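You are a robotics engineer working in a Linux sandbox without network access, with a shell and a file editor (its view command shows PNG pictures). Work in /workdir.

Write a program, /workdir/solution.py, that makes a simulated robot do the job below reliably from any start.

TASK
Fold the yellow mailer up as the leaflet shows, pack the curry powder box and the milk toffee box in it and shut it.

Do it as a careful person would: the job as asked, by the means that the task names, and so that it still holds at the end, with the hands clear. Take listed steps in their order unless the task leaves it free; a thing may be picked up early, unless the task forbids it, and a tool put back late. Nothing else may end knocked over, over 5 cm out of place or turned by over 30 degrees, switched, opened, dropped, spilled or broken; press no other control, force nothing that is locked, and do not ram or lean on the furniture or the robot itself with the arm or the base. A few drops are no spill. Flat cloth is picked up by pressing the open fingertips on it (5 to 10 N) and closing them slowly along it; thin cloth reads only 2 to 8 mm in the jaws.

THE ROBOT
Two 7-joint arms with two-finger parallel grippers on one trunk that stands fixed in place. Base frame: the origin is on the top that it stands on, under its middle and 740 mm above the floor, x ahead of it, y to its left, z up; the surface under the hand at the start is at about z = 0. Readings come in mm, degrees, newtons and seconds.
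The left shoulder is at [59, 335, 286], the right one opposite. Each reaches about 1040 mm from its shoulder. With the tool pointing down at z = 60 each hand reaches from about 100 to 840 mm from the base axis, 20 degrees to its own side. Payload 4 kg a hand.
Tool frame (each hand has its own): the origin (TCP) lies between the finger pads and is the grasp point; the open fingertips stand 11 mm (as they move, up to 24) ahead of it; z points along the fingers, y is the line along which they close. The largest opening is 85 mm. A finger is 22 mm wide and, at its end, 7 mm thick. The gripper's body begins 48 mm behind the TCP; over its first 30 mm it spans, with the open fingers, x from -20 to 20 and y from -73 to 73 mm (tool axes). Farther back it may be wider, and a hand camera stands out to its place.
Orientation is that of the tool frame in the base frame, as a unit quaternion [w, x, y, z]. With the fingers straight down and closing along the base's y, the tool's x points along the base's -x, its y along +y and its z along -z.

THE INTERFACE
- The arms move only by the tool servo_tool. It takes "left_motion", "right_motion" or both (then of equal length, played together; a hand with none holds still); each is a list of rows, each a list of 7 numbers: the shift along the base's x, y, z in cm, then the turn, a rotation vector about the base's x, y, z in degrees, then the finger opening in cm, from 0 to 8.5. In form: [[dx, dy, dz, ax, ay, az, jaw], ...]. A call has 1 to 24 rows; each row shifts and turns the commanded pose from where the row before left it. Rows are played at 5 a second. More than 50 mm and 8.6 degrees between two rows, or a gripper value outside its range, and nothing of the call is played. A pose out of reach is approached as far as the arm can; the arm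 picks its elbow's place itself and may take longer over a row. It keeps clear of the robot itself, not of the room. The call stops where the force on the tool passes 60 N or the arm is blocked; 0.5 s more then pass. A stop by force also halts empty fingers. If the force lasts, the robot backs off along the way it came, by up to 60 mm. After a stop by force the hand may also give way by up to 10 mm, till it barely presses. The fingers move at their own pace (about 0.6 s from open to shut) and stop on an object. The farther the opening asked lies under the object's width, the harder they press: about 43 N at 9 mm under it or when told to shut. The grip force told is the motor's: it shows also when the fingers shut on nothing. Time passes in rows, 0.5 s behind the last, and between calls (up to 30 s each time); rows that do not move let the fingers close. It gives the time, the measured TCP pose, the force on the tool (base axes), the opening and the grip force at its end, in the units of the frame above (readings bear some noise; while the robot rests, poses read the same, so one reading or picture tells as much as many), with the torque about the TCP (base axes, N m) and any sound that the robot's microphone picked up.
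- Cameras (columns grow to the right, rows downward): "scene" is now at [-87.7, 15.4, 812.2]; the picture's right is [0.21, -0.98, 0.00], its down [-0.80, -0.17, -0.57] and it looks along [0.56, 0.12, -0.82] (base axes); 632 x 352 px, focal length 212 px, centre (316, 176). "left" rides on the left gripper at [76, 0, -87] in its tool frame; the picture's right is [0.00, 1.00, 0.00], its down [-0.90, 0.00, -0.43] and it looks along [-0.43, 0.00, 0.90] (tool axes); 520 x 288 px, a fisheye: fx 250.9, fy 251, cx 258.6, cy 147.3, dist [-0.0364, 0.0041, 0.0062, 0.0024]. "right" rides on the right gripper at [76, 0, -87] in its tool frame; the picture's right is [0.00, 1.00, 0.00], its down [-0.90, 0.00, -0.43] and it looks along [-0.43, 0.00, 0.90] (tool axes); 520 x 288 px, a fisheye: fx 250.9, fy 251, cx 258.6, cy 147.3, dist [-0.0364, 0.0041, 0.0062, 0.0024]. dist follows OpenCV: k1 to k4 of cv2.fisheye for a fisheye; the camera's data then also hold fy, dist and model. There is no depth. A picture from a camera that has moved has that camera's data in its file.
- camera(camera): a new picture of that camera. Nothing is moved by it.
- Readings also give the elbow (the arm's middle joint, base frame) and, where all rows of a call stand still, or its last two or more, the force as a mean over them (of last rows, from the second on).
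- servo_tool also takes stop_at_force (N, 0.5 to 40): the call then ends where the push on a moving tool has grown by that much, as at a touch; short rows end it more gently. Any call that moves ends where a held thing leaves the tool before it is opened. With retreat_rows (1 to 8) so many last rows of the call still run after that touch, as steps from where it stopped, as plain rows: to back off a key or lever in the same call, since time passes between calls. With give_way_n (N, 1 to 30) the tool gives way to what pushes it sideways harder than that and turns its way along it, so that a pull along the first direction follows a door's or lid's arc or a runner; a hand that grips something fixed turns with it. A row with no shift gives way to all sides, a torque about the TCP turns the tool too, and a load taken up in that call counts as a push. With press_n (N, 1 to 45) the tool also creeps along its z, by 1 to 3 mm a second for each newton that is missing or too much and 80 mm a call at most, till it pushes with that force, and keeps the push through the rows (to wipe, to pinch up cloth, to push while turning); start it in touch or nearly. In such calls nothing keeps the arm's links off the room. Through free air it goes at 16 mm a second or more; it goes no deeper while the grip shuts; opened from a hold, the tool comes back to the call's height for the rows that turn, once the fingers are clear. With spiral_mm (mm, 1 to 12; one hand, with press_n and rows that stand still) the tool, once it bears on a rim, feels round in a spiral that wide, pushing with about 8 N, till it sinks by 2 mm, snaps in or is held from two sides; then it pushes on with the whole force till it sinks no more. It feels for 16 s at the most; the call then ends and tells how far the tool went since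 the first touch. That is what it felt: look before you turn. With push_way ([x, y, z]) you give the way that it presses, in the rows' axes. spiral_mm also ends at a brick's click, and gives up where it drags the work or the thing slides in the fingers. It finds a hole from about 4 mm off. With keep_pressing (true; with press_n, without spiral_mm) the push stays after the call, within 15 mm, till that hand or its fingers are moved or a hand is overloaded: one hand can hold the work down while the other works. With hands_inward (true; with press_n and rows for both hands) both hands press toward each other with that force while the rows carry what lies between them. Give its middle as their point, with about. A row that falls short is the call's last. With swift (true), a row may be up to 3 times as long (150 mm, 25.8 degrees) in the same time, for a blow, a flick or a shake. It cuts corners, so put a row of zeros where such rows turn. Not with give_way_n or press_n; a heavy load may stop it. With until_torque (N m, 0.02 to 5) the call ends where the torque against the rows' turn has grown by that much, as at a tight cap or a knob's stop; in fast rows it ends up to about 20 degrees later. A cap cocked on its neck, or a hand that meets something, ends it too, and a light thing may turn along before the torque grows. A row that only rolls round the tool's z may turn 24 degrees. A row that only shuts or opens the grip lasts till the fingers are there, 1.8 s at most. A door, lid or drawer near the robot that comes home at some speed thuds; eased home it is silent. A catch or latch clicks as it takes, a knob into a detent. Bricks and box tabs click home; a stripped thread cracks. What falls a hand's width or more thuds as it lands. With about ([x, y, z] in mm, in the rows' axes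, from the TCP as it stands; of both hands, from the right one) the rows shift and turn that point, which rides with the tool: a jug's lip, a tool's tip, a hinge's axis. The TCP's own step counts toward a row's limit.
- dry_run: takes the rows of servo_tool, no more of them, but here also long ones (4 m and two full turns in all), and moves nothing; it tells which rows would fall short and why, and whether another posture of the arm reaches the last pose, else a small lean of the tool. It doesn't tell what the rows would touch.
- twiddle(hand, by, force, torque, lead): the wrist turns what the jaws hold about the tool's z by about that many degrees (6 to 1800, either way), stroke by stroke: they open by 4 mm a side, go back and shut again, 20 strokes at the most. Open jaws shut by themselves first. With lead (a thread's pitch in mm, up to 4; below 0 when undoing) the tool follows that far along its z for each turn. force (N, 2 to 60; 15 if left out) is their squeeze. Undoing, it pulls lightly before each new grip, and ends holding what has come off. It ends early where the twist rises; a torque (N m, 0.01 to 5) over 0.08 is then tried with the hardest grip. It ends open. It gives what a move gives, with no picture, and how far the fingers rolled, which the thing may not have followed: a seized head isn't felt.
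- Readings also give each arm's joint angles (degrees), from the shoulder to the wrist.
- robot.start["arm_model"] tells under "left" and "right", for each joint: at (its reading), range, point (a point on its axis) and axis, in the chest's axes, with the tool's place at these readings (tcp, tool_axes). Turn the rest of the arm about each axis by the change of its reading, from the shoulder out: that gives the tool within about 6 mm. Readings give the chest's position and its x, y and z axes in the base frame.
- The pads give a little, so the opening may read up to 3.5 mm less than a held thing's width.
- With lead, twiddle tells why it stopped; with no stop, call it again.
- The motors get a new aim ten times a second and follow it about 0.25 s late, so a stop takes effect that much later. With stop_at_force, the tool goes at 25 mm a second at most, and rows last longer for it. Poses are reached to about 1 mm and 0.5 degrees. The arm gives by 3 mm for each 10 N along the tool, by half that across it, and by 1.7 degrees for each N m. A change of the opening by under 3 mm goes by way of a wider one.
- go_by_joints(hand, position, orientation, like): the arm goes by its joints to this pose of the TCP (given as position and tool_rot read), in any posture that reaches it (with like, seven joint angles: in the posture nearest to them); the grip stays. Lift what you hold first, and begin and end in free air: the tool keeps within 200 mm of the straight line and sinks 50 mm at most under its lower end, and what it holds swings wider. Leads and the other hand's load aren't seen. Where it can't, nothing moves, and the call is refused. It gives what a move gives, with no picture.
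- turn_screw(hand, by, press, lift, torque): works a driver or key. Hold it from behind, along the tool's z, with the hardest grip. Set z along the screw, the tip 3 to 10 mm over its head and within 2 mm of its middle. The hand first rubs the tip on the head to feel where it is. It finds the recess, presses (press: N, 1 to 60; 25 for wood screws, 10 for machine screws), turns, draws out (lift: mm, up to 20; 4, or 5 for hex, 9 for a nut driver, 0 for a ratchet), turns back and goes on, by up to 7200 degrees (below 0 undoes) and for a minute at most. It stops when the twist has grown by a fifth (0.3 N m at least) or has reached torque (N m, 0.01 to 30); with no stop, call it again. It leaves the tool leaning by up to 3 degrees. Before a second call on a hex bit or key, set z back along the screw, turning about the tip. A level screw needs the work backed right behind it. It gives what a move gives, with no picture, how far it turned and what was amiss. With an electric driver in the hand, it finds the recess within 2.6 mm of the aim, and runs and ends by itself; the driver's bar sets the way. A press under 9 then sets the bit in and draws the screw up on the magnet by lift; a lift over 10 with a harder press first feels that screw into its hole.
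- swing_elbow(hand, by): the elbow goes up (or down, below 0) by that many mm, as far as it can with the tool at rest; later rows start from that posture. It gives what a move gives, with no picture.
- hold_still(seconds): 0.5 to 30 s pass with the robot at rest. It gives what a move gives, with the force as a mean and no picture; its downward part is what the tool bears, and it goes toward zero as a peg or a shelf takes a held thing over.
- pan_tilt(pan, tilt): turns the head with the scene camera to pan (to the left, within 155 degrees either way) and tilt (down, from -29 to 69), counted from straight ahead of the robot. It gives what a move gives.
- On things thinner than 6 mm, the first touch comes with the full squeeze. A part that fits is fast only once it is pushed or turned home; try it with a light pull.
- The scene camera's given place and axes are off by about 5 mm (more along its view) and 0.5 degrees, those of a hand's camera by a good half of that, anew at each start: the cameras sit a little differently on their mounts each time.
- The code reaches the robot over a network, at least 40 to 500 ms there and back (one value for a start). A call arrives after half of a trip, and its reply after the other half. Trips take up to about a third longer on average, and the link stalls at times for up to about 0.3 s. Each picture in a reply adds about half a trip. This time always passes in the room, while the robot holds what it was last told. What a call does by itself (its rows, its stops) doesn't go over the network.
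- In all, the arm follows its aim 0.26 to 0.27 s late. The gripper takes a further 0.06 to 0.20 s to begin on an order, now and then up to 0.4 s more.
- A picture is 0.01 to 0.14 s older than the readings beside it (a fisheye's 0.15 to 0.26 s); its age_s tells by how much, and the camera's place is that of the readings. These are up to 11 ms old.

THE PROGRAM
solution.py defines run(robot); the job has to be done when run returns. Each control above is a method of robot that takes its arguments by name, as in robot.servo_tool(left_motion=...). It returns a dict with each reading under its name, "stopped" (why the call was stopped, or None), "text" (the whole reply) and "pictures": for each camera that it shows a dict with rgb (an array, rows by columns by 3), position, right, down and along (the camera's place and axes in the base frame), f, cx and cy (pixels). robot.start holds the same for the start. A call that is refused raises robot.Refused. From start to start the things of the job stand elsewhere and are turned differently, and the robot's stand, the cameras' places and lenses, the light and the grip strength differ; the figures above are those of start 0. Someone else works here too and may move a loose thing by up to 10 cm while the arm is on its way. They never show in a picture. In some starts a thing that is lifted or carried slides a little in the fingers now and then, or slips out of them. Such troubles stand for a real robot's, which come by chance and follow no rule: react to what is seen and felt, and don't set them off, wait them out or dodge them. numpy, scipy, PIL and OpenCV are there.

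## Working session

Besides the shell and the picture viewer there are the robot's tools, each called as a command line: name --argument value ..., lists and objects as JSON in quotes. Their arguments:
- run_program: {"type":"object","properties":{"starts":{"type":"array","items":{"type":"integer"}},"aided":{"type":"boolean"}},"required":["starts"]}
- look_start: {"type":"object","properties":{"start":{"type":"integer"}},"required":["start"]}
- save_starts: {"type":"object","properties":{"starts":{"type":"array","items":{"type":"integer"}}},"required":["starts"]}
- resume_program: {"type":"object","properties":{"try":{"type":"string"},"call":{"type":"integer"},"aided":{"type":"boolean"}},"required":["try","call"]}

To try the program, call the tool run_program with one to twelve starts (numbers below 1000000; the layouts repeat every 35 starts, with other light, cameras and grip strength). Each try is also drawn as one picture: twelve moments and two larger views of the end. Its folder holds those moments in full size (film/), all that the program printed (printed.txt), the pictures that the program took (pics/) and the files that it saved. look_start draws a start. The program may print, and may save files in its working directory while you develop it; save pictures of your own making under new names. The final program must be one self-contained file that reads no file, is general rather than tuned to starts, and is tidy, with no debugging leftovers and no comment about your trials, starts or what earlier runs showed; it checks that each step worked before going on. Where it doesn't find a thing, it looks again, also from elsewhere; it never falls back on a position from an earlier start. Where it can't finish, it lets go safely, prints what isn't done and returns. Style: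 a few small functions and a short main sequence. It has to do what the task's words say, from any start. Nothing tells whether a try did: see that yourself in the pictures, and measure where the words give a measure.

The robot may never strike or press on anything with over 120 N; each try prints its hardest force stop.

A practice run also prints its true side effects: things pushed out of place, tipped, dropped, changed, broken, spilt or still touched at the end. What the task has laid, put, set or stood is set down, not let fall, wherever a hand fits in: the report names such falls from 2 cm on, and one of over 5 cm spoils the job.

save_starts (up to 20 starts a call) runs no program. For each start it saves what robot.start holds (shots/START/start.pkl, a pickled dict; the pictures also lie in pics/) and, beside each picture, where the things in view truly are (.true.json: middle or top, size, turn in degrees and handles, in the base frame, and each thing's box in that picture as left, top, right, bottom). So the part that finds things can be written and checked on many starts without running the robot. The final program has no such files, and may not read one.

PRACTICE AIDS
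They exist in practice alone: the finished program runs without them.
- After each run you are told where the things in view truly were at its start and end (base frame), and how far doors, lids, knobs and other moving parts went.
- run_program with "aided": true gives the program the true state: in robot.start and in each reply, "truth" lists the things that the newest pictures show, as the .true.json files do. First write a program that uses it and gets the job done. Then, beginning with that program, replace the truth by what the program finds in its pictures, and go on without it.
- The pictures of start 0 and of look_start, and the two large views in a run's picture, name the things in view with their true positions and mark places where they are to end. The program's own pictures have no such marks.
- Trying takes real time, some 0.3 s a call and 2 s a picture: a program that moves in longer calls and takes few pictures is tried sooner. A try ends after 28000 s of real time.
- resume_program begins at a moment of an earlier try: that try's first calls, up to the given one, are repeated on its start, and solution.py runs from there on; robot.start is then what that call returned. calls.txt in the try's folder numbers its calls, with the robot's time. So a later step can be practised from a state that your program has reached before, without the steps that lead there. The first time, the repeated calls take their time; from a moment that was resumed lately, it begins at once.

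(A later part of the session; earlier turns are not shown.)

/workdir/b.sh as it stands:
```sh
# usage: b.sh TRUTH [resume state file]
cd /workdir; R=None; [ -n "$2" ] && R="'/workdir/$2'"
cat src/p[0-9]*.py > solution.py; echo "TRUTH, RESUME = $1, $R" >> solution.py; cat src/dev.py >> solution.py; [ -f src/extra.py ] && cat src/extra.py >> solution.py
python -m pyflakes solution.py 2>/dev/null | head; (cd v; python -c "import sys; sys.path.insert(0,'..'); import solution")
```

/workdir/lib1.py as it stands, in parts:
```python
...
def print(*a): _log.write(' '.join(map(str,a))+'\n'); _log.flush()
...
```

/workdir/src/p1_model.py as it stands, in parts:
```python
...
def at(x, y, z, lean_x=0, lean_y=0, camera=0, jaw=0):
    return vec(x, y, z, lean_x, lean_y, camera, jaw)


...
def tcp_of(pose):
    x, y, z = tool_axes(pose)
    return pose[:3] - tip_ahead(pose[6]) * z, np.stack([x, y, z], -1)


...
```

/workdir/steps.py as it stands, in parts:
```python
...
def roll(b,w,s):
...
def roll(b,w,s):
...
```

```bash
cd /workdir && cat $(ls -d runs/*_start23 | tail -1)/log.txt | cut -c1-330
```

```text
right [78 69 -1 28 2 84 -3]->[64 40 0 56 1 78 -6] arm 15 post 18 ball 8 DRY every row is in reach => [0 0 1 0 -0 0 0] dt 2.2
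right [64 40 1 56 1 78 -6]->[58 44 0 33 -16 91 -3] arm 154 post 101 ball 22 DRY every row is in reach => [-1 0 -3 0 2 -0 -1] dt 1.8
right [57 44 -3 33 -14 91 -4]->[77 47 0 76 -11 49 22] arm 49 post -3 ball 1 DRY right hand would fall short: row 8 (row 8: the arm would meet the robot's body; short by 32.0 mm and 4.0 degrees; another posture of the arm reaches the last pose) => [-0 -0 -1 1 1 -1 -1] dt 3.0
--
right [76 47 -1 77 -10 48 21]->[64 54 -0 60 -12 57 -21] arm 50 post -3 ball 1 DRY every row is in reach => [-0 -0 -0 0 -0 -0 0] dt 2.9
right [64 54 -0 60 -12 57 -20]->[64 62 0 36 8 79 -23] arm 172 post 101 ball 22 DRY every row is in reach => [-0 -0 1 0 -1 -0 0] dt 1.9
right [64 62 1 37 7 79 -23]->[79 69 0 28 0 83 -3] arm 14 post 18 ball 8 DRY every row is in reach => [-0 0 -1 -1 1 0 -0] dt 1.8
right [78 69 -1 27 1 84 -3]->[64 40 0 56 1 78 -6] arm 15 post 18 ball 8 DRY every row is in reach => [0 0 1 -0 -1 0 1] dt 2.2
right [64 40 1 56 0 78 -5]->[58 44 0 33 -16 91 -3] arm 154 post 101 ball 22 DRY every row is in reach => [-1 0 -2 -0 2 -0 -0] dt 1.8
right [57 44 -2 33 -14 91 -4]->[77 47 0 76 -11 49 22] arm 49 post -3 ball 1 DRY right hand would fall short: row 8 (row 8: the arm would meet the robot's body; short by 31.0 mm and 4.0 degrees; another posture of the arm reaches the last pose) => [-1 -0 -2 1 2 -1 -2] dt 3.0
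--
right [76 46 -2 77 -9 48 20]->[64 54 0 60 -12 57 -21] arm 50 post -3 ball 1 DRY every row is in reach => [-0 0 -1 -0 0 -0 -0] dt 2.9
right [64 54 -1 60 -11 57 -21]->[64 62 0 36 8 79 -23] arm 170 post 101 ball 22 DRY every row is in reach => [-0 0 -0 -0 0 0 -0] dt 1.9
right [63 62 -0 36 8 80 -24]->[79 69 0 28 0 83 -3] arm 14 post 18 ball 8 DRY every row is in reach => [0 -0 0 1 0 -1 0] dt 1.8
=== 33
right [-71 7 5 92 -0 81 2]->[-53 12 0 89 -2 81 12] arm 365 post 125 ball 22 DRY every row is in reach => [-1 -0 -1 0 0 -0 0] dt 2.4
right [-54 12 -1 89 -2 81 12]->[-1 23 0 82 -7 81 39] arm 368 post 116 ball 22 DRY every row is in reach => [-1 -0 -1 0 0 -0 -0] dt 3.1
right [-2 23 -1 82 -7 81 38]->[51 34 0 76 -12 81 65] arm 218 post 105 ball 22 DRY every row is in reach => [1 -0 2 0 -1 -0 1] dt 4.0
right [52 34 2 76 -13 80 66]->[73 39 0 73 -14 80 77] arm 27 post 25 ball 12 DRY every row is in reach REFUSED
right [52 34 2 76 -13 80 66]->[54 35 0 75 -12 80 67] arm 189 post 111 ball 22 DRY every row is in reach => [-0 -0 -0 0 0 -0 0] dt 1.0
right [54 34 -0 76 -12 80 67]->[70 38 0 73 -14 80 75] arm 52 post 48 ball 12 DRY every row is in reach => [-1 0 -1 -0 1 0 -1] dt 1.5
right [69 38 -1 73 -13 80 74]->[73 39 0 73 -14 80 77] arm 27 post 25 ball 12 DRY every row is in reach REFUSED
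right [69 38 -1 73 -13 80 74]->[73 39 0 73 -14 80 77] arm 27 post 25 ball 12 DRY every row is in reach REFUSED
right [69 38 -1 73 -13 80 74]->[73 39 0 73 -14 80 77] arm 27 post 25 ball 12 DRY every row is in reach REFUSED
right [69 38 -1 73 -13 80 74]->[73 39 0 73 -14 80 77] arm 27 post 25 ball 12 DRY every row is in reach REFUSED
right [69 38 -1 73 -13 80 74]->[73 39 0 73 -14 80 77] arm 27 post 25 ball 12 DRY every row is in reach REFUSED
right [69 38 -1 73 -13 80 74]->[73 39 0 73 -14 80 77] arm 27 post 25 ball 12 DRY every row is in reach REFUSED
EXC the right hand fell short: there is no free way
right [69 38 -1 73 -13 80 74]->[70 43 0 65 -14 87 30] arm 53 post 38 ball 12 DRY every row is in reach => [-1 0 -1 0 1 -0 -0] dt 3.0
right [69 43 -1 65 -14 87 30]->[71 47 0 58 -15 94 -15] arm 70 post 48 ball 12 DRY every row is in reach => [-1 0 -1 -0 1 0 -0] dt 3.0
right [70 48 -1 57 -14 94 -16]->[71 52 0 50 -16 100 -60] arm 81 post 41 ball 8 DRY every row is in reach => [-0 0 0 -0 -0 0 0] dt 3.0
view ok [-33 -73 195 -10 -25 -135 85]
```

```bash
cd /workdir && cat > src/extra.py <<'E'
def run(robot):
    r = robot.start; print({k: r.get(k) for k in ('time', 'right_position', 'right_joint angles', 'left_joint angles')})
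    r = robot.camera(camera='scene'); print([(t['name'], t['centre']) for t in r['truth'] if t['name'] in ('yellow mailer', 'milk toffee box', 'yellow mailer tuck flap')])
    tcp, R = tcp_of(at(152, 280, 87, 6, -10, 92, 85))
    r = robot.go_by_joints(hand='right', position=tcp.tolist(), orientation=np.roll(Rotation.from_matrix(R).as_quat(), 1).tolist(), like=[77, 47, 0, 76, -11, 49, 22])
    print(r['text'].replace('\n', ' | ')); print([(t['name'], t['centre']) for t in r['truth'] if t['name'] in ('yellow mailer', 'milk toffee box')])
E
./b.sh False
```

```text
(no output)
```

resume_program --try "086_start23" --call 634 --aided true

```text
start 23: the program crashed; ended at 1373 s after 2 calls; force stops 0; side effects: none; picture: runs/088_start23/film.png
truly, at the start (base frame, mm): yellow mailer middle [197.0, -58.0, 2.0], turned 111.0 degrees; curry powder box middle [234.0, -411.0, 9.0], turned -158.0 degrees; yellow mailer inside top [193.0, -59.0, 3.0], turned 111.0 degrees; milk toffee box middle [59.0, 191.0, 9.0], turned -74.0 degrees; yellow mailer left inner wall middle [263.0, -231.0, 2.0], turned to -0.0 degrees (shut 90.0, open 0.0); yellow mailer left front ear middle [310.0, -129.0, 2.0], turned to -0.0 degrees (shut 90.0, open 0.0); yellow mailer front wall middle [273.0, -28.0, 2.0], turned to 0.0 degrees (shut 90.0, open 0.0); yellow mailer left wall top middle [251.0, -200.0, 2.0], turned to -0.0 degrees (shut 90.0, open 0.0); yellow mailer left outer wall middle [239.0, -169.0, 2.0], turned to -0.0 degrees (shut 90.0, open 0.0)
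truly, at the end (base frame, mm): yellow mailer middle [226.0, 116.0, 2.0], turned 48.0 degrees; curry powder box middle [234.0, -411.0, 9.0], turned -158.0 degrees; yellow mailer inside top [223.0, 118.0, 3.0], turned 48.0 degrees; milk toffee box middle [151.0, 280.0, 9.0], turned -105.0 degrees; yellow mailer tuck flap middle [182.0, 156.0, 189.0], turned to 0.7 degrees (shut 90.0, open 0.0); yellow mailer right lid wing middle [251.0, 227.0, 112.0], turned to -0.0 degrees (shut 90.0, open 0.0); yellow mailer lid middle [184.0, 154.0, 112.0], turned to 1.1 degrees (shut 90.0, open 0.0); yellow mailer right wall top middle [284.0, 179.0, 62.0], turned to 91.3 degrees (shut 90.0, open 0.0); brass die middle [110.0, 610.0, 11.0], turned 90.0 degrees; yellow mailer right outer wall middle [286.0, 181.0, 32.0], turned to 89.5 degrees (shut 90.0, open 0.0); yellow mailer right inner wall middle [281.0, 176.0, 33.0], turned to 88.0 degrees (shut 90.0, open 0.0); press stand middle [70.0, 800.0, 103.0], turned 90.0 degrees; yellow mailer right front ear middle [306.0, 158.0, 31.0], turned to 89.4 degrees (shut 90.0, open 0.0); dough roll middle [-5.0, 600.0, 32.0], turned 90.0 degrees; steel barrel middle [110.0, 500.0, 35.0], turned 90.0 degrees; ring cradle middle [230.0, 560.0, 7.0], turned 94.0 degrees
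truly, parts that move: yellow mailer left inner wall turns from 90 (shut) to 0 (open) degrees: -0 at the start, -0 to -0 on the way, -0 at the end; yellow mailer left front ear turns from 90 (shut) to 0 (open) degrees: -0 at the start, -78.9 to 161.7 on the way, 81.8 at the end; yellow mailer front wall turns from 90 (shut) to 0 (open) degrees: 0 at the start, 0 to 161.7 on the way, 87.7 at the end; yellow mailer left wall top turns from 90 (shut) to 0 (open) degrees: -0 at the start, -0 to 2.1 on the way, 0.9 at the end; yellow mailer left outer wall turns from 90 (shut) to 0 (open) degrees: -0 at the start, -0.2 to 1.2 on the way, -0 at the end; yellow mailer left back ear turns from 90 (shut) to 0 (open) degrees: 0 at the start, -31.1 to 169.9 on the way, 86.5 at the end; yellow mailer back wall turns from 90 (shut) to 0 (open) degrees: -0 at the start, -0 to 149.4 on the way, 86.8 at the end; yellow mailer right front ear turns from 90 (shut) to 0 (open) degrees: -0 at the start, -78.9 to 168.1 on the way, 89.4 at the end
Traceback (most recent call last):
  File "solution.py", line 2093, in run
    r = robot.go_by_joints(hand='right', position=tcp.tolist(), orientation=np.roll(Rotation.from_matrix(R).as_quat(), 1).tolist(), like=[77, 47, 0, 76, -11, 49, 22])
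Refused: it found no way there; nothing moved
```

```bash
cd /workdir && cat $(ls -d runs/*_start23 | tail -1)/log.txt | cut -c1-1200
```

```text
{'time': 1373.2, 'right_position': [333.8, 276.3, 367.3], 'right_joint angles': [57.9, 44.1, -1.1, 32.9, -15.1, 91.1, -3.9], 'left_joint angles': [-72.7, 7.1, 3.4, 91.8, -0.3, 81.4, 1.1]}
[('yellow mailer', [226.0, 116.0, 2.0]), ('milk toffee box', [151.0, 280.0, 9.0]), ('yellow mailer tuck flap', [182.0, 156.0, 189.0])]
```

```bash
cd /workdir; ls; wc -l src/*; cat b.sh; cat src/extra.py; cat src/p1_model.py src/p2_room.py
```

```text
b.sh
drag.py
extra_keep.py
geo.py
last.sh
lg.sh
lib0.py
lib1.py
lib2.py
mk.sh
mont.py
off.py
pics
run.txt
run2.txt
runs
shots
shots.sh
sm.sh
solution.py
src
src_074
src_079
src_081
src_082
src_083
src_086
start0
steps.py
v
vis.py
    97 src/dev.py
     6 src/extra.py
   292 src/p1_model.py
   107 src/p2_room.py
   315 src/p3_see.py
   260 src/p4_hand.py
   195 src/p5_plan.py
   417 src/p6_steps.py
   390 src/p7_job.py
    14 src/p8_main.py
    22 src/survey.py
  2115 total
# usage: b.sh TRUTH [resume state file]
cd /workdir; R=None; [ -n "$2" ] && R="'/workdir/$2'"
cat src/p[0-9]*.py > solution.py; echo "TRUTH, RESUME = $1, $R" >> solution.py; cat src/dev.py >> solution.py; [ -f src/extra.py ] && cat src/extra.py >> solution.py
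python -m pyflakes solution.py 2>/dev/null | head; (cd v; python -c "import sys; sys.path.insert(0,'..'); import solution")
def run(robot):
    r = robot.start; print({k: r.get(k) for k in ('time', 'right_position', 'right_joint angles', 'left_joint angles')})
    r = robot.camera(camera='scene'); print([(t['name'], t['centre']) for t in r['truth'] if t['name'] in ('yellow mailer', 'milk toffee box', 'yellow mailer tuck flap')])
    tcp, R = tcp_of(at(152, 280, 87, 6, -10, 92, 85))
    r = robot.go_by_joints(hand='right', position=tcp.tolist(), orientation=np.roll(Rotation.from_matrix(R).as_quat(), 1).tolist(), like=[77, 47, 0, 76, -11, 49, 22])
    print(r['text'].replace('\n', ' | ')); print([(t['name'], t['centre']) for t in r['truth'] if t['name'] in ('yellow mailer', 'milk toffee box')])
"""Fold a flat mailer blank into a box, pack two goods in it and shut it.

Lengths are in mm, angles in degrees, forces in N. A place is (x, y, yaw) on the table. A hand pose is
(x, y, z of the fingertips, lean of the wrist toward x and y, bearing of the hand's camera, opening).
Work on the mailer is laid out in its own frame: origin under the middle of its base, y toward the lid,
x toward side +1.
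"""
import itertools
import re
from collections import namedtuple

import cv2
import numpy as np
from scipy import ndimage
from scipy.spatial import cKDTree
from scipy.spatial.transform import Rotation

X, Y, Z = np.eye(3)
HANDS = ('left', 'right')
OTHER = {'left': 'right', 'right': 'left'}
SIDES = (1, -1)
ORIGIN = np.zeros(3)
DOWN = [0.0, 0.0, -1.0]
UP = np.eye(7)[2]
ANY_WAY = range(0, 360, 45)
FLAT_SLIP = 0.6  # how far fingers slip on the flat blank for each mm that they drag it

# tint: the redness at which a good's colour begins and is full. side: the half of the box that it goes in.
Good = namedtuple('Good', 'name length width height tint side')
GOODS = (Good('curry powder box', 92, 54, 18, (0.14, 0.36), 1),
         Good('milk toffee box', 84, 48, 17, (0.03, -0.15), -1))


class Trouble(Exception):
    """A step did not work."""


# ---------------------------------------------------------------- geometry

def vec(*values):
    return np.array(values, float)


def norm(v):
    return np.linalg.norm(v, axis=-1)


def unit(v):
    return v / (norm(v)[..., None] + 1e-9)


def dot(a, b):
    return (a * b).sum(-1)


def wrap(angle):
    return (angle + 180) % 360 - 180


def bearing(v):
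    return np.degrees(np.arctan2(v[..., 1], v[..., 0]))


def heading(angle):
    return np.stack([np.cos(np.radians(angle)), np.sin(np.radians(angle))], -1)


def turn(rotation_vector):
    return cv2.Rodrigues(np.radians(rotation_vector))[0]


def spun(v, angle):
    """The plane vectors v turned by angle."""
    c, s = np.moveaxis(heading(angle), -1, 0)
    return np.stack([c * v[..., 0] - s * v[..., 1], s * v[..., 0] + c * v[..., 1]], -1)


def placed(place, points):
    """Points or hand poses, given in the frame of place, in the base frame."""
    place, points = np.asarray(place, float), np.asarray(points, float)
    out = points + 0 * place[..., :1]
    out[..., :2] = place[..., :2] + spun(points, place[..., 2])
    if out.shape[-1] == 7:
        out[..., 3:5] = spun(points[..., 3:5], place[..., 2])
        out[..., 5] += place[..., 2]
    return out


def inverse(place):
    return np.r_[-spun(place, -place[2]), -place[2]]


def between(points, step):
    """The line through points, cut into pieces no longer than step."""
    points = np.asarray(points, float)
    return np.concatenate([np.linspace(a, b, int(norm(b - a) / step) + 2)[1:] for a, b in zip(points, points[1:])])


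def gap(centres, radii, balls):
    """Least clearance between the balls (..., n, 3) of these radii and the balls (..., m, 4)."""
    a, b = centres.astype(np.float32), balls.astype(np.float32)
    square = dot(a, a)[..., None] + dot(b[..., :3], b[..., :3])[..., None, :] - 2 * a @ np.swapaxes(b[..., :3], -1, -2)
    return ((np.sqrt(np.abs(square)) - b[..., None, :, 3]).min(-1) - radii).min(-1)


# ---------------------------------------------------------------- the mailer

HALF = 1.5  # half the card's thickness


def both_ways(half):
    return half + [(-x, y) for x, y in half[::-1]]


def blank():
    """Each panel of the flat blank: its parent, a point of its crease, the way out from it, its outline."""
    panels = {
        'base': (None, None, None, both_ways([(88.3, -51.5), (88.3, 51.5)])),
        'front': ('base', (0, -51.5), -Y, both_ways([(85, -51.5), (85, -113), (10, -113), (7, -105), (1, -102)])),
        'back': ('base', (0, 51.5), Y, both_ways([(85, 51.5), (85, 112.5)])),
        'lid': ('back', (0, 112.5), Y, both_ways([(77, 112.5), (77, 212)])),
        'tuck': ('lid', (0, 212), Y, both_ways([(72.5, 212), (72.5, 246), (69.5, 255), (63, 262), (53, 266.7)])),
    }
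    ear = [(85, 55.6), (132.5, 55.6), (132.5, 94.5), (107.5, 109.2), (85, 110.8)]
    wing = [(77, 115.5), (87, 117.2), (96, 121), (105, 127.7), (118.5, 142), (129, 157), (129, 187), (77, 206)]
    for s in SIDES:
        for name, parent, crease, outline in (
                ('front ear', 'front', 85, [(x, -y) for x, y in ear]),
                ('back ear', 'back', 85, ear),
                ('wing', 'lid', 77, wing),
                ('outer', 'base', 88.3, [(88.3, -53), (149.4, -53), (149.4, 53), (88.3, 53)]),
                ('top', ('outer', s), 149.4, [(149.4, -48.6), (156, -48.6), (156, 48.6), (149.4, 48.6)]),
                ('inner', ('top', s), 156, [(156, -48.6), (215.3, -46), (215.3, 46), (156, 48.6)])):
            panels[name, s] = (parent, (s * crease, 0), s * X, [(s * x, y) for x, y in outline])
    return panels


def rim_of(outline, step=6):
    """Points along an outline, and the outward normals there."""
    outline = np.array(outline, float)
    points = between(np.r_[outline, outline[:1]], step)
    along = points - np.roll(points, 1, 0)
    normals = spun(unit(along), -90) * np.sign(cv2.contourArea(outline.astype(np.float32), True))
    return np.c_[points, 0 * points[:, 0]], np.c_[normals, 0 * points[:, 0]], np.c_[along, 0 * points[:, 0]]


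def area_of(outline, step=16):
    """Points spread over a panel, up to its rim."""
    outline = np.array(outline, np.float32)
    low, high = outline.min(0), outline.max(0)
    grid = itertools.product(*[np.linspace(a, b, int((b - a) / step) + 2) for a, b in zip(low, high)])
    return np.array([(x, y, 0) for x, y in grid if cv2.pointPolygonTest(outline, (float(x), float(y)), True) > -4])


PANELS = blank()
CREASES = list(PANELS)[1:]
LID = ['lid', 'tuck', ('wing', 1), ('wing', -1)]
RIMS = {name: rim_of(panel[3]) for name, panel in PANELS.items()}
AREAS = {name: area_of(panel[3]) for name, panel in PANELS.items()}


def panel_frames(folds, place=(0, 0, 0)):
    """For each panel the turn and shift that take it from the flat blank to where these folds put it."""
    frames = {'base': (turn(place[2] * Z), vec(place[0], place[1], HALF))}
    for name in CREASES:
        parent, (x, y), out, _ = PANELS[name]
        R, shift = frames[parent]
        own = R @ turn(vec(out[1], -out[0], 0) * folds[name])
        frames[name] = (own, shift + (R - own) @ vec(x, y, 0))
    return frames


def card_points(folds, panels=PANELS):
    frames = panel_frames(folds)
    return np.concatenate([AREAS[name] @ frames[name][0].T + frames[name][1] for name in panels])


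def card_balls(folds, panels=PANELS):
    """The parts of the card that stand up, as small balls; high ones are larger, being less sure."""
    points = card_points(folds, panels)
    points = np.r_[points[points[:, 2] > 12], [(0, 0, -99)]]
    return np.c_[points, 3 + 0.06 * np.maximum(0, points[:, 2] - 62)]


def card_rim(folds):
    """A few points round each panel."""
    return np.concatenate([RIMS[name][0][::6] @ R.T + shift for name, (R, shift) in panel_frames(folds).items()])


# ---------------------------------------------------------------- the arms

SHOULDER = {'left': vec(60, 330, 286), 'right': vec(60, -330, 286)}
UPPER_ARM, FOREARM, WRIST_TO_TCP = 421, 314, 310
# Balls round a hand: x, y, z from the TCP, radius, and what y gains per mm of opening. Fingertips come first.
HAND_BALLS = np.array(
    [(0, s * 3, 8, 12, s / 2) for s in SIDES]
    + [(x, s * y, z, r, s * k) for s in SIDES
       for x, y, z, r, k in ((0, 7, -28, 17, 0.5), (0, 28, -46, 17, 0.25), (0, 45, -66, 18, 0.1), (58, 22, -178, 28, 0))]
    + [(0, 0, -68, 22, 0), (0, 0, -100, 40, 0), (74, 0, -88, 28, 0), (0, 0, -150, 40, 0), (0, 0, -200, 42, 0),
       (0, 0, -255, 45, 0), (0, 0, -310, 52, 0)])
ON_HAND = len(HAND_BALLS)
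RADII = np.r_[HAND_BALLS[:, 3], 48, 48, 52, 58, 54, 50, 50]
SNUG_RADII = np.where(RADII < 20, RADII - 8, RADII)[2:ON_HAND]  # of the hand behind its fingertips, with nothing to spare
ELBOW_DRIFT = np.r_[np.zeros(ON_HAND), 12, 25, 38, 50, 38, 25, 0]  # how far the arm's balls may stray during a stroke
JOINT_RANGE = vec((-170, -120, -170, 15, -170, -113, -172), (170, 120, 170, 142, 170, 113, 172))


def at(x, y, z, lean_x=0, lean_y=0, camera=0, jaw=0):
    return vec(x, y, z, lean_x, lean_y, camera, jaw)


def home(hand, jaw=85):
    s = np.sign(SHOULDER[hand][1])
    return at(150, s * 680, 335, camera=s * 75, jaw=jaw)


def tip_ahead(opening):
    return np.interp(opening, [20, 40, 55, 70, 85], [23.9, 22.5, 19.9, 16.2, 10.8])


def tool_axes(poses):
    """The tool's x, y and z axes in these poses."""
    lean = np.radians(norm(poses[..., 3:5]))[..., None]
    toward, camera = unit(poses[..., 3:5]), heading(poses[..., 5])
    part = dot(camera, toward)[..., None]
    x = np.concatenate([camera + (np.cos(lean) - 1) * part * toward, -np.sin(lean) * part], -1)
    z = -np.concatenate([np.sin(lean) * toward, np.cos(lean)], -1)
    return x, np.cross(z, x), z


def tcp_of(pose):
    x, y, z = tool_axes(pose)
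    return pose[:3] - tip_ahead(pose[6]) * z, np.stack([x, y, z], -1)


def pose_of(tcp, R, opening):
    lean = -unit(R[:2, 2]) * np.degrees(np.arccos(np.clip(-R[2, 2], -1, 1)))
    camera = bearing(turn(vec(lean[1], -lean[0], 0)) @ R[:, 0])
    return np.r_[tcp + tip_ahead(opening) * R[:, 2], lean, camera, opening]


def balls_on(hand, elbow, wrist, axes, jaw):
    """Centres of the balls round a hand and its arm."""
    local = HAND_BALLS[:, :3] + (jaw * HAND_BALLS[:, 4])[..., None] * Y + WRIST_TO_TCP * Z
    links = [wrist + t * (elbow - wrist) for t in (0.25, 0.5, 0.75, 1)]
    links += [elbow + t * (SHOULDER[hand] - elbow) for t in (0.22, 0.45, 0.7)]
    return np.concatenate([wrist[..., None, :] + local @ axes, np.stack(links, -2)], -2)


def arm_balls(hand, poses):
    """The balls' centres with the elbow up, how far the joints are from their ends, and the twist of the wrist."""
    x, y, z = tool_axes(poses)
    wrist = poses[..., :3] - (WRIST_TO_TCP + tip_ahead(poses[..., 6:])) * z
    out = wrist - SHOULDER[hand]
    reach, out = norm(out), unit(out)
    span = np.clip(reach, 200, 733)[..., None]
    along = (UPPER_ARM ** 2 - FOREARM ** 2 + span ** 2) / (2 * span)
    elbow = SHOULDER[hand] + out * along + unit(Z - out * out[..., 2:]) * np.sqrt(UPPER_ARM ** 2 - along ** 2)
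    forearm, across = unit(wrist - elbow), unit(np.cross(Z, out))
    bend = np.degrees(np.arccos(np.clip(dot(forearm, z), -1, 1)))
    aside, inward = dot(z, across), dot(z, np.cross(across, forearm))
    level = across - (aside / (1 + dot(forearm, z)))[..., None] * (forearm + z)
    roll = np.degrees(np.arctan2(aside, inward))
    twist = wrap(np.degrees(np.arctan2(dot(level, x), -dot(level, y))) + roll)
    slack = np.minimum.reduce([reach - 252, 722 - reach, 2 * (113 - bend), 170 - np.abs(twist), 130 - np.abs(roll),
                               165 - np.abs(bearing(out))])
    return balls_on(hand, elbow, wrist, np.stack([x, y, z], -2), poses[..., 6:]), slack, twist


def joint_signs(hand):
    return np.where(np.arange(7) % 2, 1, -np.sign(SHOULDER[hand][1]))


def posture(hand, poses):
    """The joint angles that give these poses with the elbow up."""
    centres = arm_balls(hand, poses)[0] - SHOULDER[hand]
    wrist, elbow = centres[:, ON_HAND - 1], centres[:, ON_HAND + 3]
    swing = bearing(wrist)
    upper, fore = (np.degrees(np.arctan2(dot(v[:, :2], heading(swing)), v[:, 2])) for v in (elbow, wrist - elbow))
    tool = Rotation.from_matrix(np.stack(tool_axes(poses), -1) * (-1, -1, 1))
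    last = (Rotation.from_euler('ZY', np.c_[swing, fore], degrees=True).inv() * tool).as_euler('ZYZ', degrees=True)
    return np.c_[swing, upper, 0 * swing, (fore - upper) % 360, last * (-1, 1, -1)] * joint_signs(hand)


def limbs(hand, joints):
    """The elbow, the wrist and the tool's axes at these joint angles."""
    angles = joints.reshape(-1, 7) * joint_signs(hand) * (1, 1, -1, 1, -1, 1, -1)
    upper, fore, last = (Rotation.from_euler('ZYZ'[:b - a], angles[:, a:b], degrees=True).as_matrix()
                         for a, b in ((0, 2), (2, 4), (4, 7)))
    elbow = SHOULDER[hand] + UPPER_ARM * upper[..., 2]
    parts = elbow, elbow + FOREARM * (upper @ fore)[..., 2], np.swapaxes(upper @ fore @ last * (-1, -1, 1), 1, 2)
    return [part.reshape(joints.shape[:-1] + part.shape[1:]) for part in parts]


# ---------------------------------------------------------------- pictures and the room

def project(picture, points):
    """Pixel positions of points; those behind the camera land far outside."""
    local = (points - picture['position']) @ np.array([picture['right'], picture['down'], picture['along']]).T
    aside = norm(local[..., :2]) + 1e-9
    angle = np.minimum(np.arctan2(aside, local[..., 2]), 1.5)
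    if picture.get('model') == 'fisheye':
        radius = angle * np.polyval([*picture['dist'][::-1], 1], angle ** 2)
    else:
        radius = np.tan(angle)
    focal = vec(picture['f'], picture.get('fy', picture['f']))
    return local[..., :2] * (radius / aside)[..., None] * focal + (picture['cx'], picture['cy'])


def sample(image, pixels, outside=np.nan):
    """The image's values at these pixel positions."""
    if not pixels.size:
        return np.zeros(pixels.shape[:-1] + image.shape[2:])
    rows = np.reshape(pixels, (-1, pixels.shape[-2], 2)).astype(np.float32)
    values = cv2.remap(image.astype(np.float32, copy=False), rows, None, cv2.INTER_LINEAR, borderValue=(outside,) * 4)
    return values.reshape(pixels.shape[:-1] + image.shape[2:])


def with_colours(picture, camera):
    """The picture with its yellowness and redness, which change little with the light; NaN outside the lens."""
    r, g, b = cv2.GaussianBlur(picture['rgb'].astype(np.float32), (0, 0), 0.7).transpose(2, 0, 1)
    rows, columns = np.indices(r.shape)
    dark = np.hypot(columns - picture['cx'], rows - picture['cy']) > (255 if 'dist' in picture else 999)
    blind = np.where(dark, np.nan, 0).astype(np.float32)
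    given = np.array([picture[key] for key in ('position', 'right', 'down', 'along')], float)
    return dict(picture, **dict(zip(('position', 'right', 'down', 'along'), given)), given=given, camera=camera,
                weight=3 if camera == 'scene' else 1, bright=r + g + b + blind, chroma=g - b + blind,
                yellow=(g - b) / (g + b + 10) + blind, red=(r - g) / (r + g + 10) + blind)


CELL = 10
CORNER = vec(-400, -900, 0)
GROUND = CORNER + CELL * np.stack([*np.indices((146, 181)), np.zeros((146, 181))], -1)
TALL = 290  # what is taken for the height of things whose top can't be told
# The robot's own posts: x, y, radius and height.
POSTS = [(0, 0, 58, 60), (-45, 0, 62, 60), (10, 0, 50, 160), (-45, 0, 36, 900), (60, 330, 62, 340), (60, -330, 62, 340)]
YELLOW = 0.36


def lookup(grid, points):
    """A ground grid's values at these points."""
    index = np.rint((points[..., :grid.ndim] - CORNER[:grid.ndim]) / CELL).astype(int)
    return grid[tuple(np.moveaxis(np.clip(index, 0, np.array(grid.shape) - 1), -1, 0))]


def bare_wood(picture, known, contrast=np.inf):
    """Pixels that show the table top or the card: those that join, in like colour, ground cells known to be such."""
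    pixels = project(picture, GROUND)
    redness = sample(picture['red'], pixels)[known]
    if np.isfinite(redness).sum() < 150:
        return np.zeros(picture['red'].shape, bool)
    excess = picture['red'] - np.nanpercentile(redness, 65)
    calm = ndimage.gaussian_gradient_magnitude(np.log(picture['bright'] + 30), 0.8) < contrast
    labels, count = ndimage.label(ndimage.binary_opening(calm & (excess > -0.05) & (excess < 0.08), iterations=2))
    on_known = ndimage.map_coordinates(labels, pixels[known].T[::-1], order=0)
    return (labels > 0) & (np.bincount(on_known, minlength=count + 1) > 15)[labels]


def map_room(pictures, own):
    """The table is the hull of the wood; a thing on it may reach up to where a picture sees wood through it.

    Shiny things mirror the wood and only show by their rims. Whatever is seen near the points own is the job's."""
    near = (GROUND[..., 0] > 70) & (norm(GROUND) < 280)
    seen = sum(sample(bare_wood(p, near), project(p, GROUND), 0) > 0.5 for p in pictures if p['camera'] == 'scene')
    labels = ndimage.label(ndimage.binary_opening(seen > 0, iterations=2))[0]
    known = labels == np.bincount(labels[near & (labels > 0)]).argmax()
    hull = cv2.convexHull(cv2.findNonZero(known.astype(np.uint8)))
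    table = cv2.fillConvexPoly(np.zeros(known.shape, np.uint8), hull, 1) > 0
    heights = np.where(ndimage.binary_erosion(table, iterations=3), TALL, 0)
    for picture in pictures:
        wood, eye = bare_wood(picture, known, 0.06), picture['position']
        for z in range(0, int(min(TALL, eye[2] - 30)), CELL):
            points = GROUND[heights > z] + z * Z
            on_table = lookup(table, eye + (points - eye) * eye[2] / (eye[2] - z))
            through = on_table & (sample(wood, project(picture, points), 0) > 0.5)
            heights[heights > z] = np.where(through, z, heights[heights > z])
    heights[cKDTree(own[:, :2]).query(GROUND[..., :2])[0] < 30] = 0
    return Room(table, ndimage.grey_opening(heights, 2))


def distances(free):
    """For each cell how far it is from the cells that aren't free; negative within those."""
    return CELL * (ndimage.distance_transform_edt(free) - ndimage.distance_transform_edt(~free) - 0.5)


class Room:
    """Distances to the table's edge, to the things on it and to the robot's posts."""

    def __init__(self, table, heights):
        self.table, self.heights = table, heights
        self.unreached = {hand: [] for hand in HANDS}  # where a wrist has failed to get
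        self.inside = distances(table)
        things, posts = heights.copy(), 0 * heights
        for x, y, radius, top in POSTS:
            off = norm(GROUND[..., :2] - (x, y))
            things[off < radius + 18] = 0
            posts[off < radius] = np.maximum(posts[off < radius], top)
        self.from_footprints = distances(things == 0)
        self.from_things, self.from_posts = (distances(tops[..., None] <= CELL * np.arange(75)) for tops in (things, posts))
```

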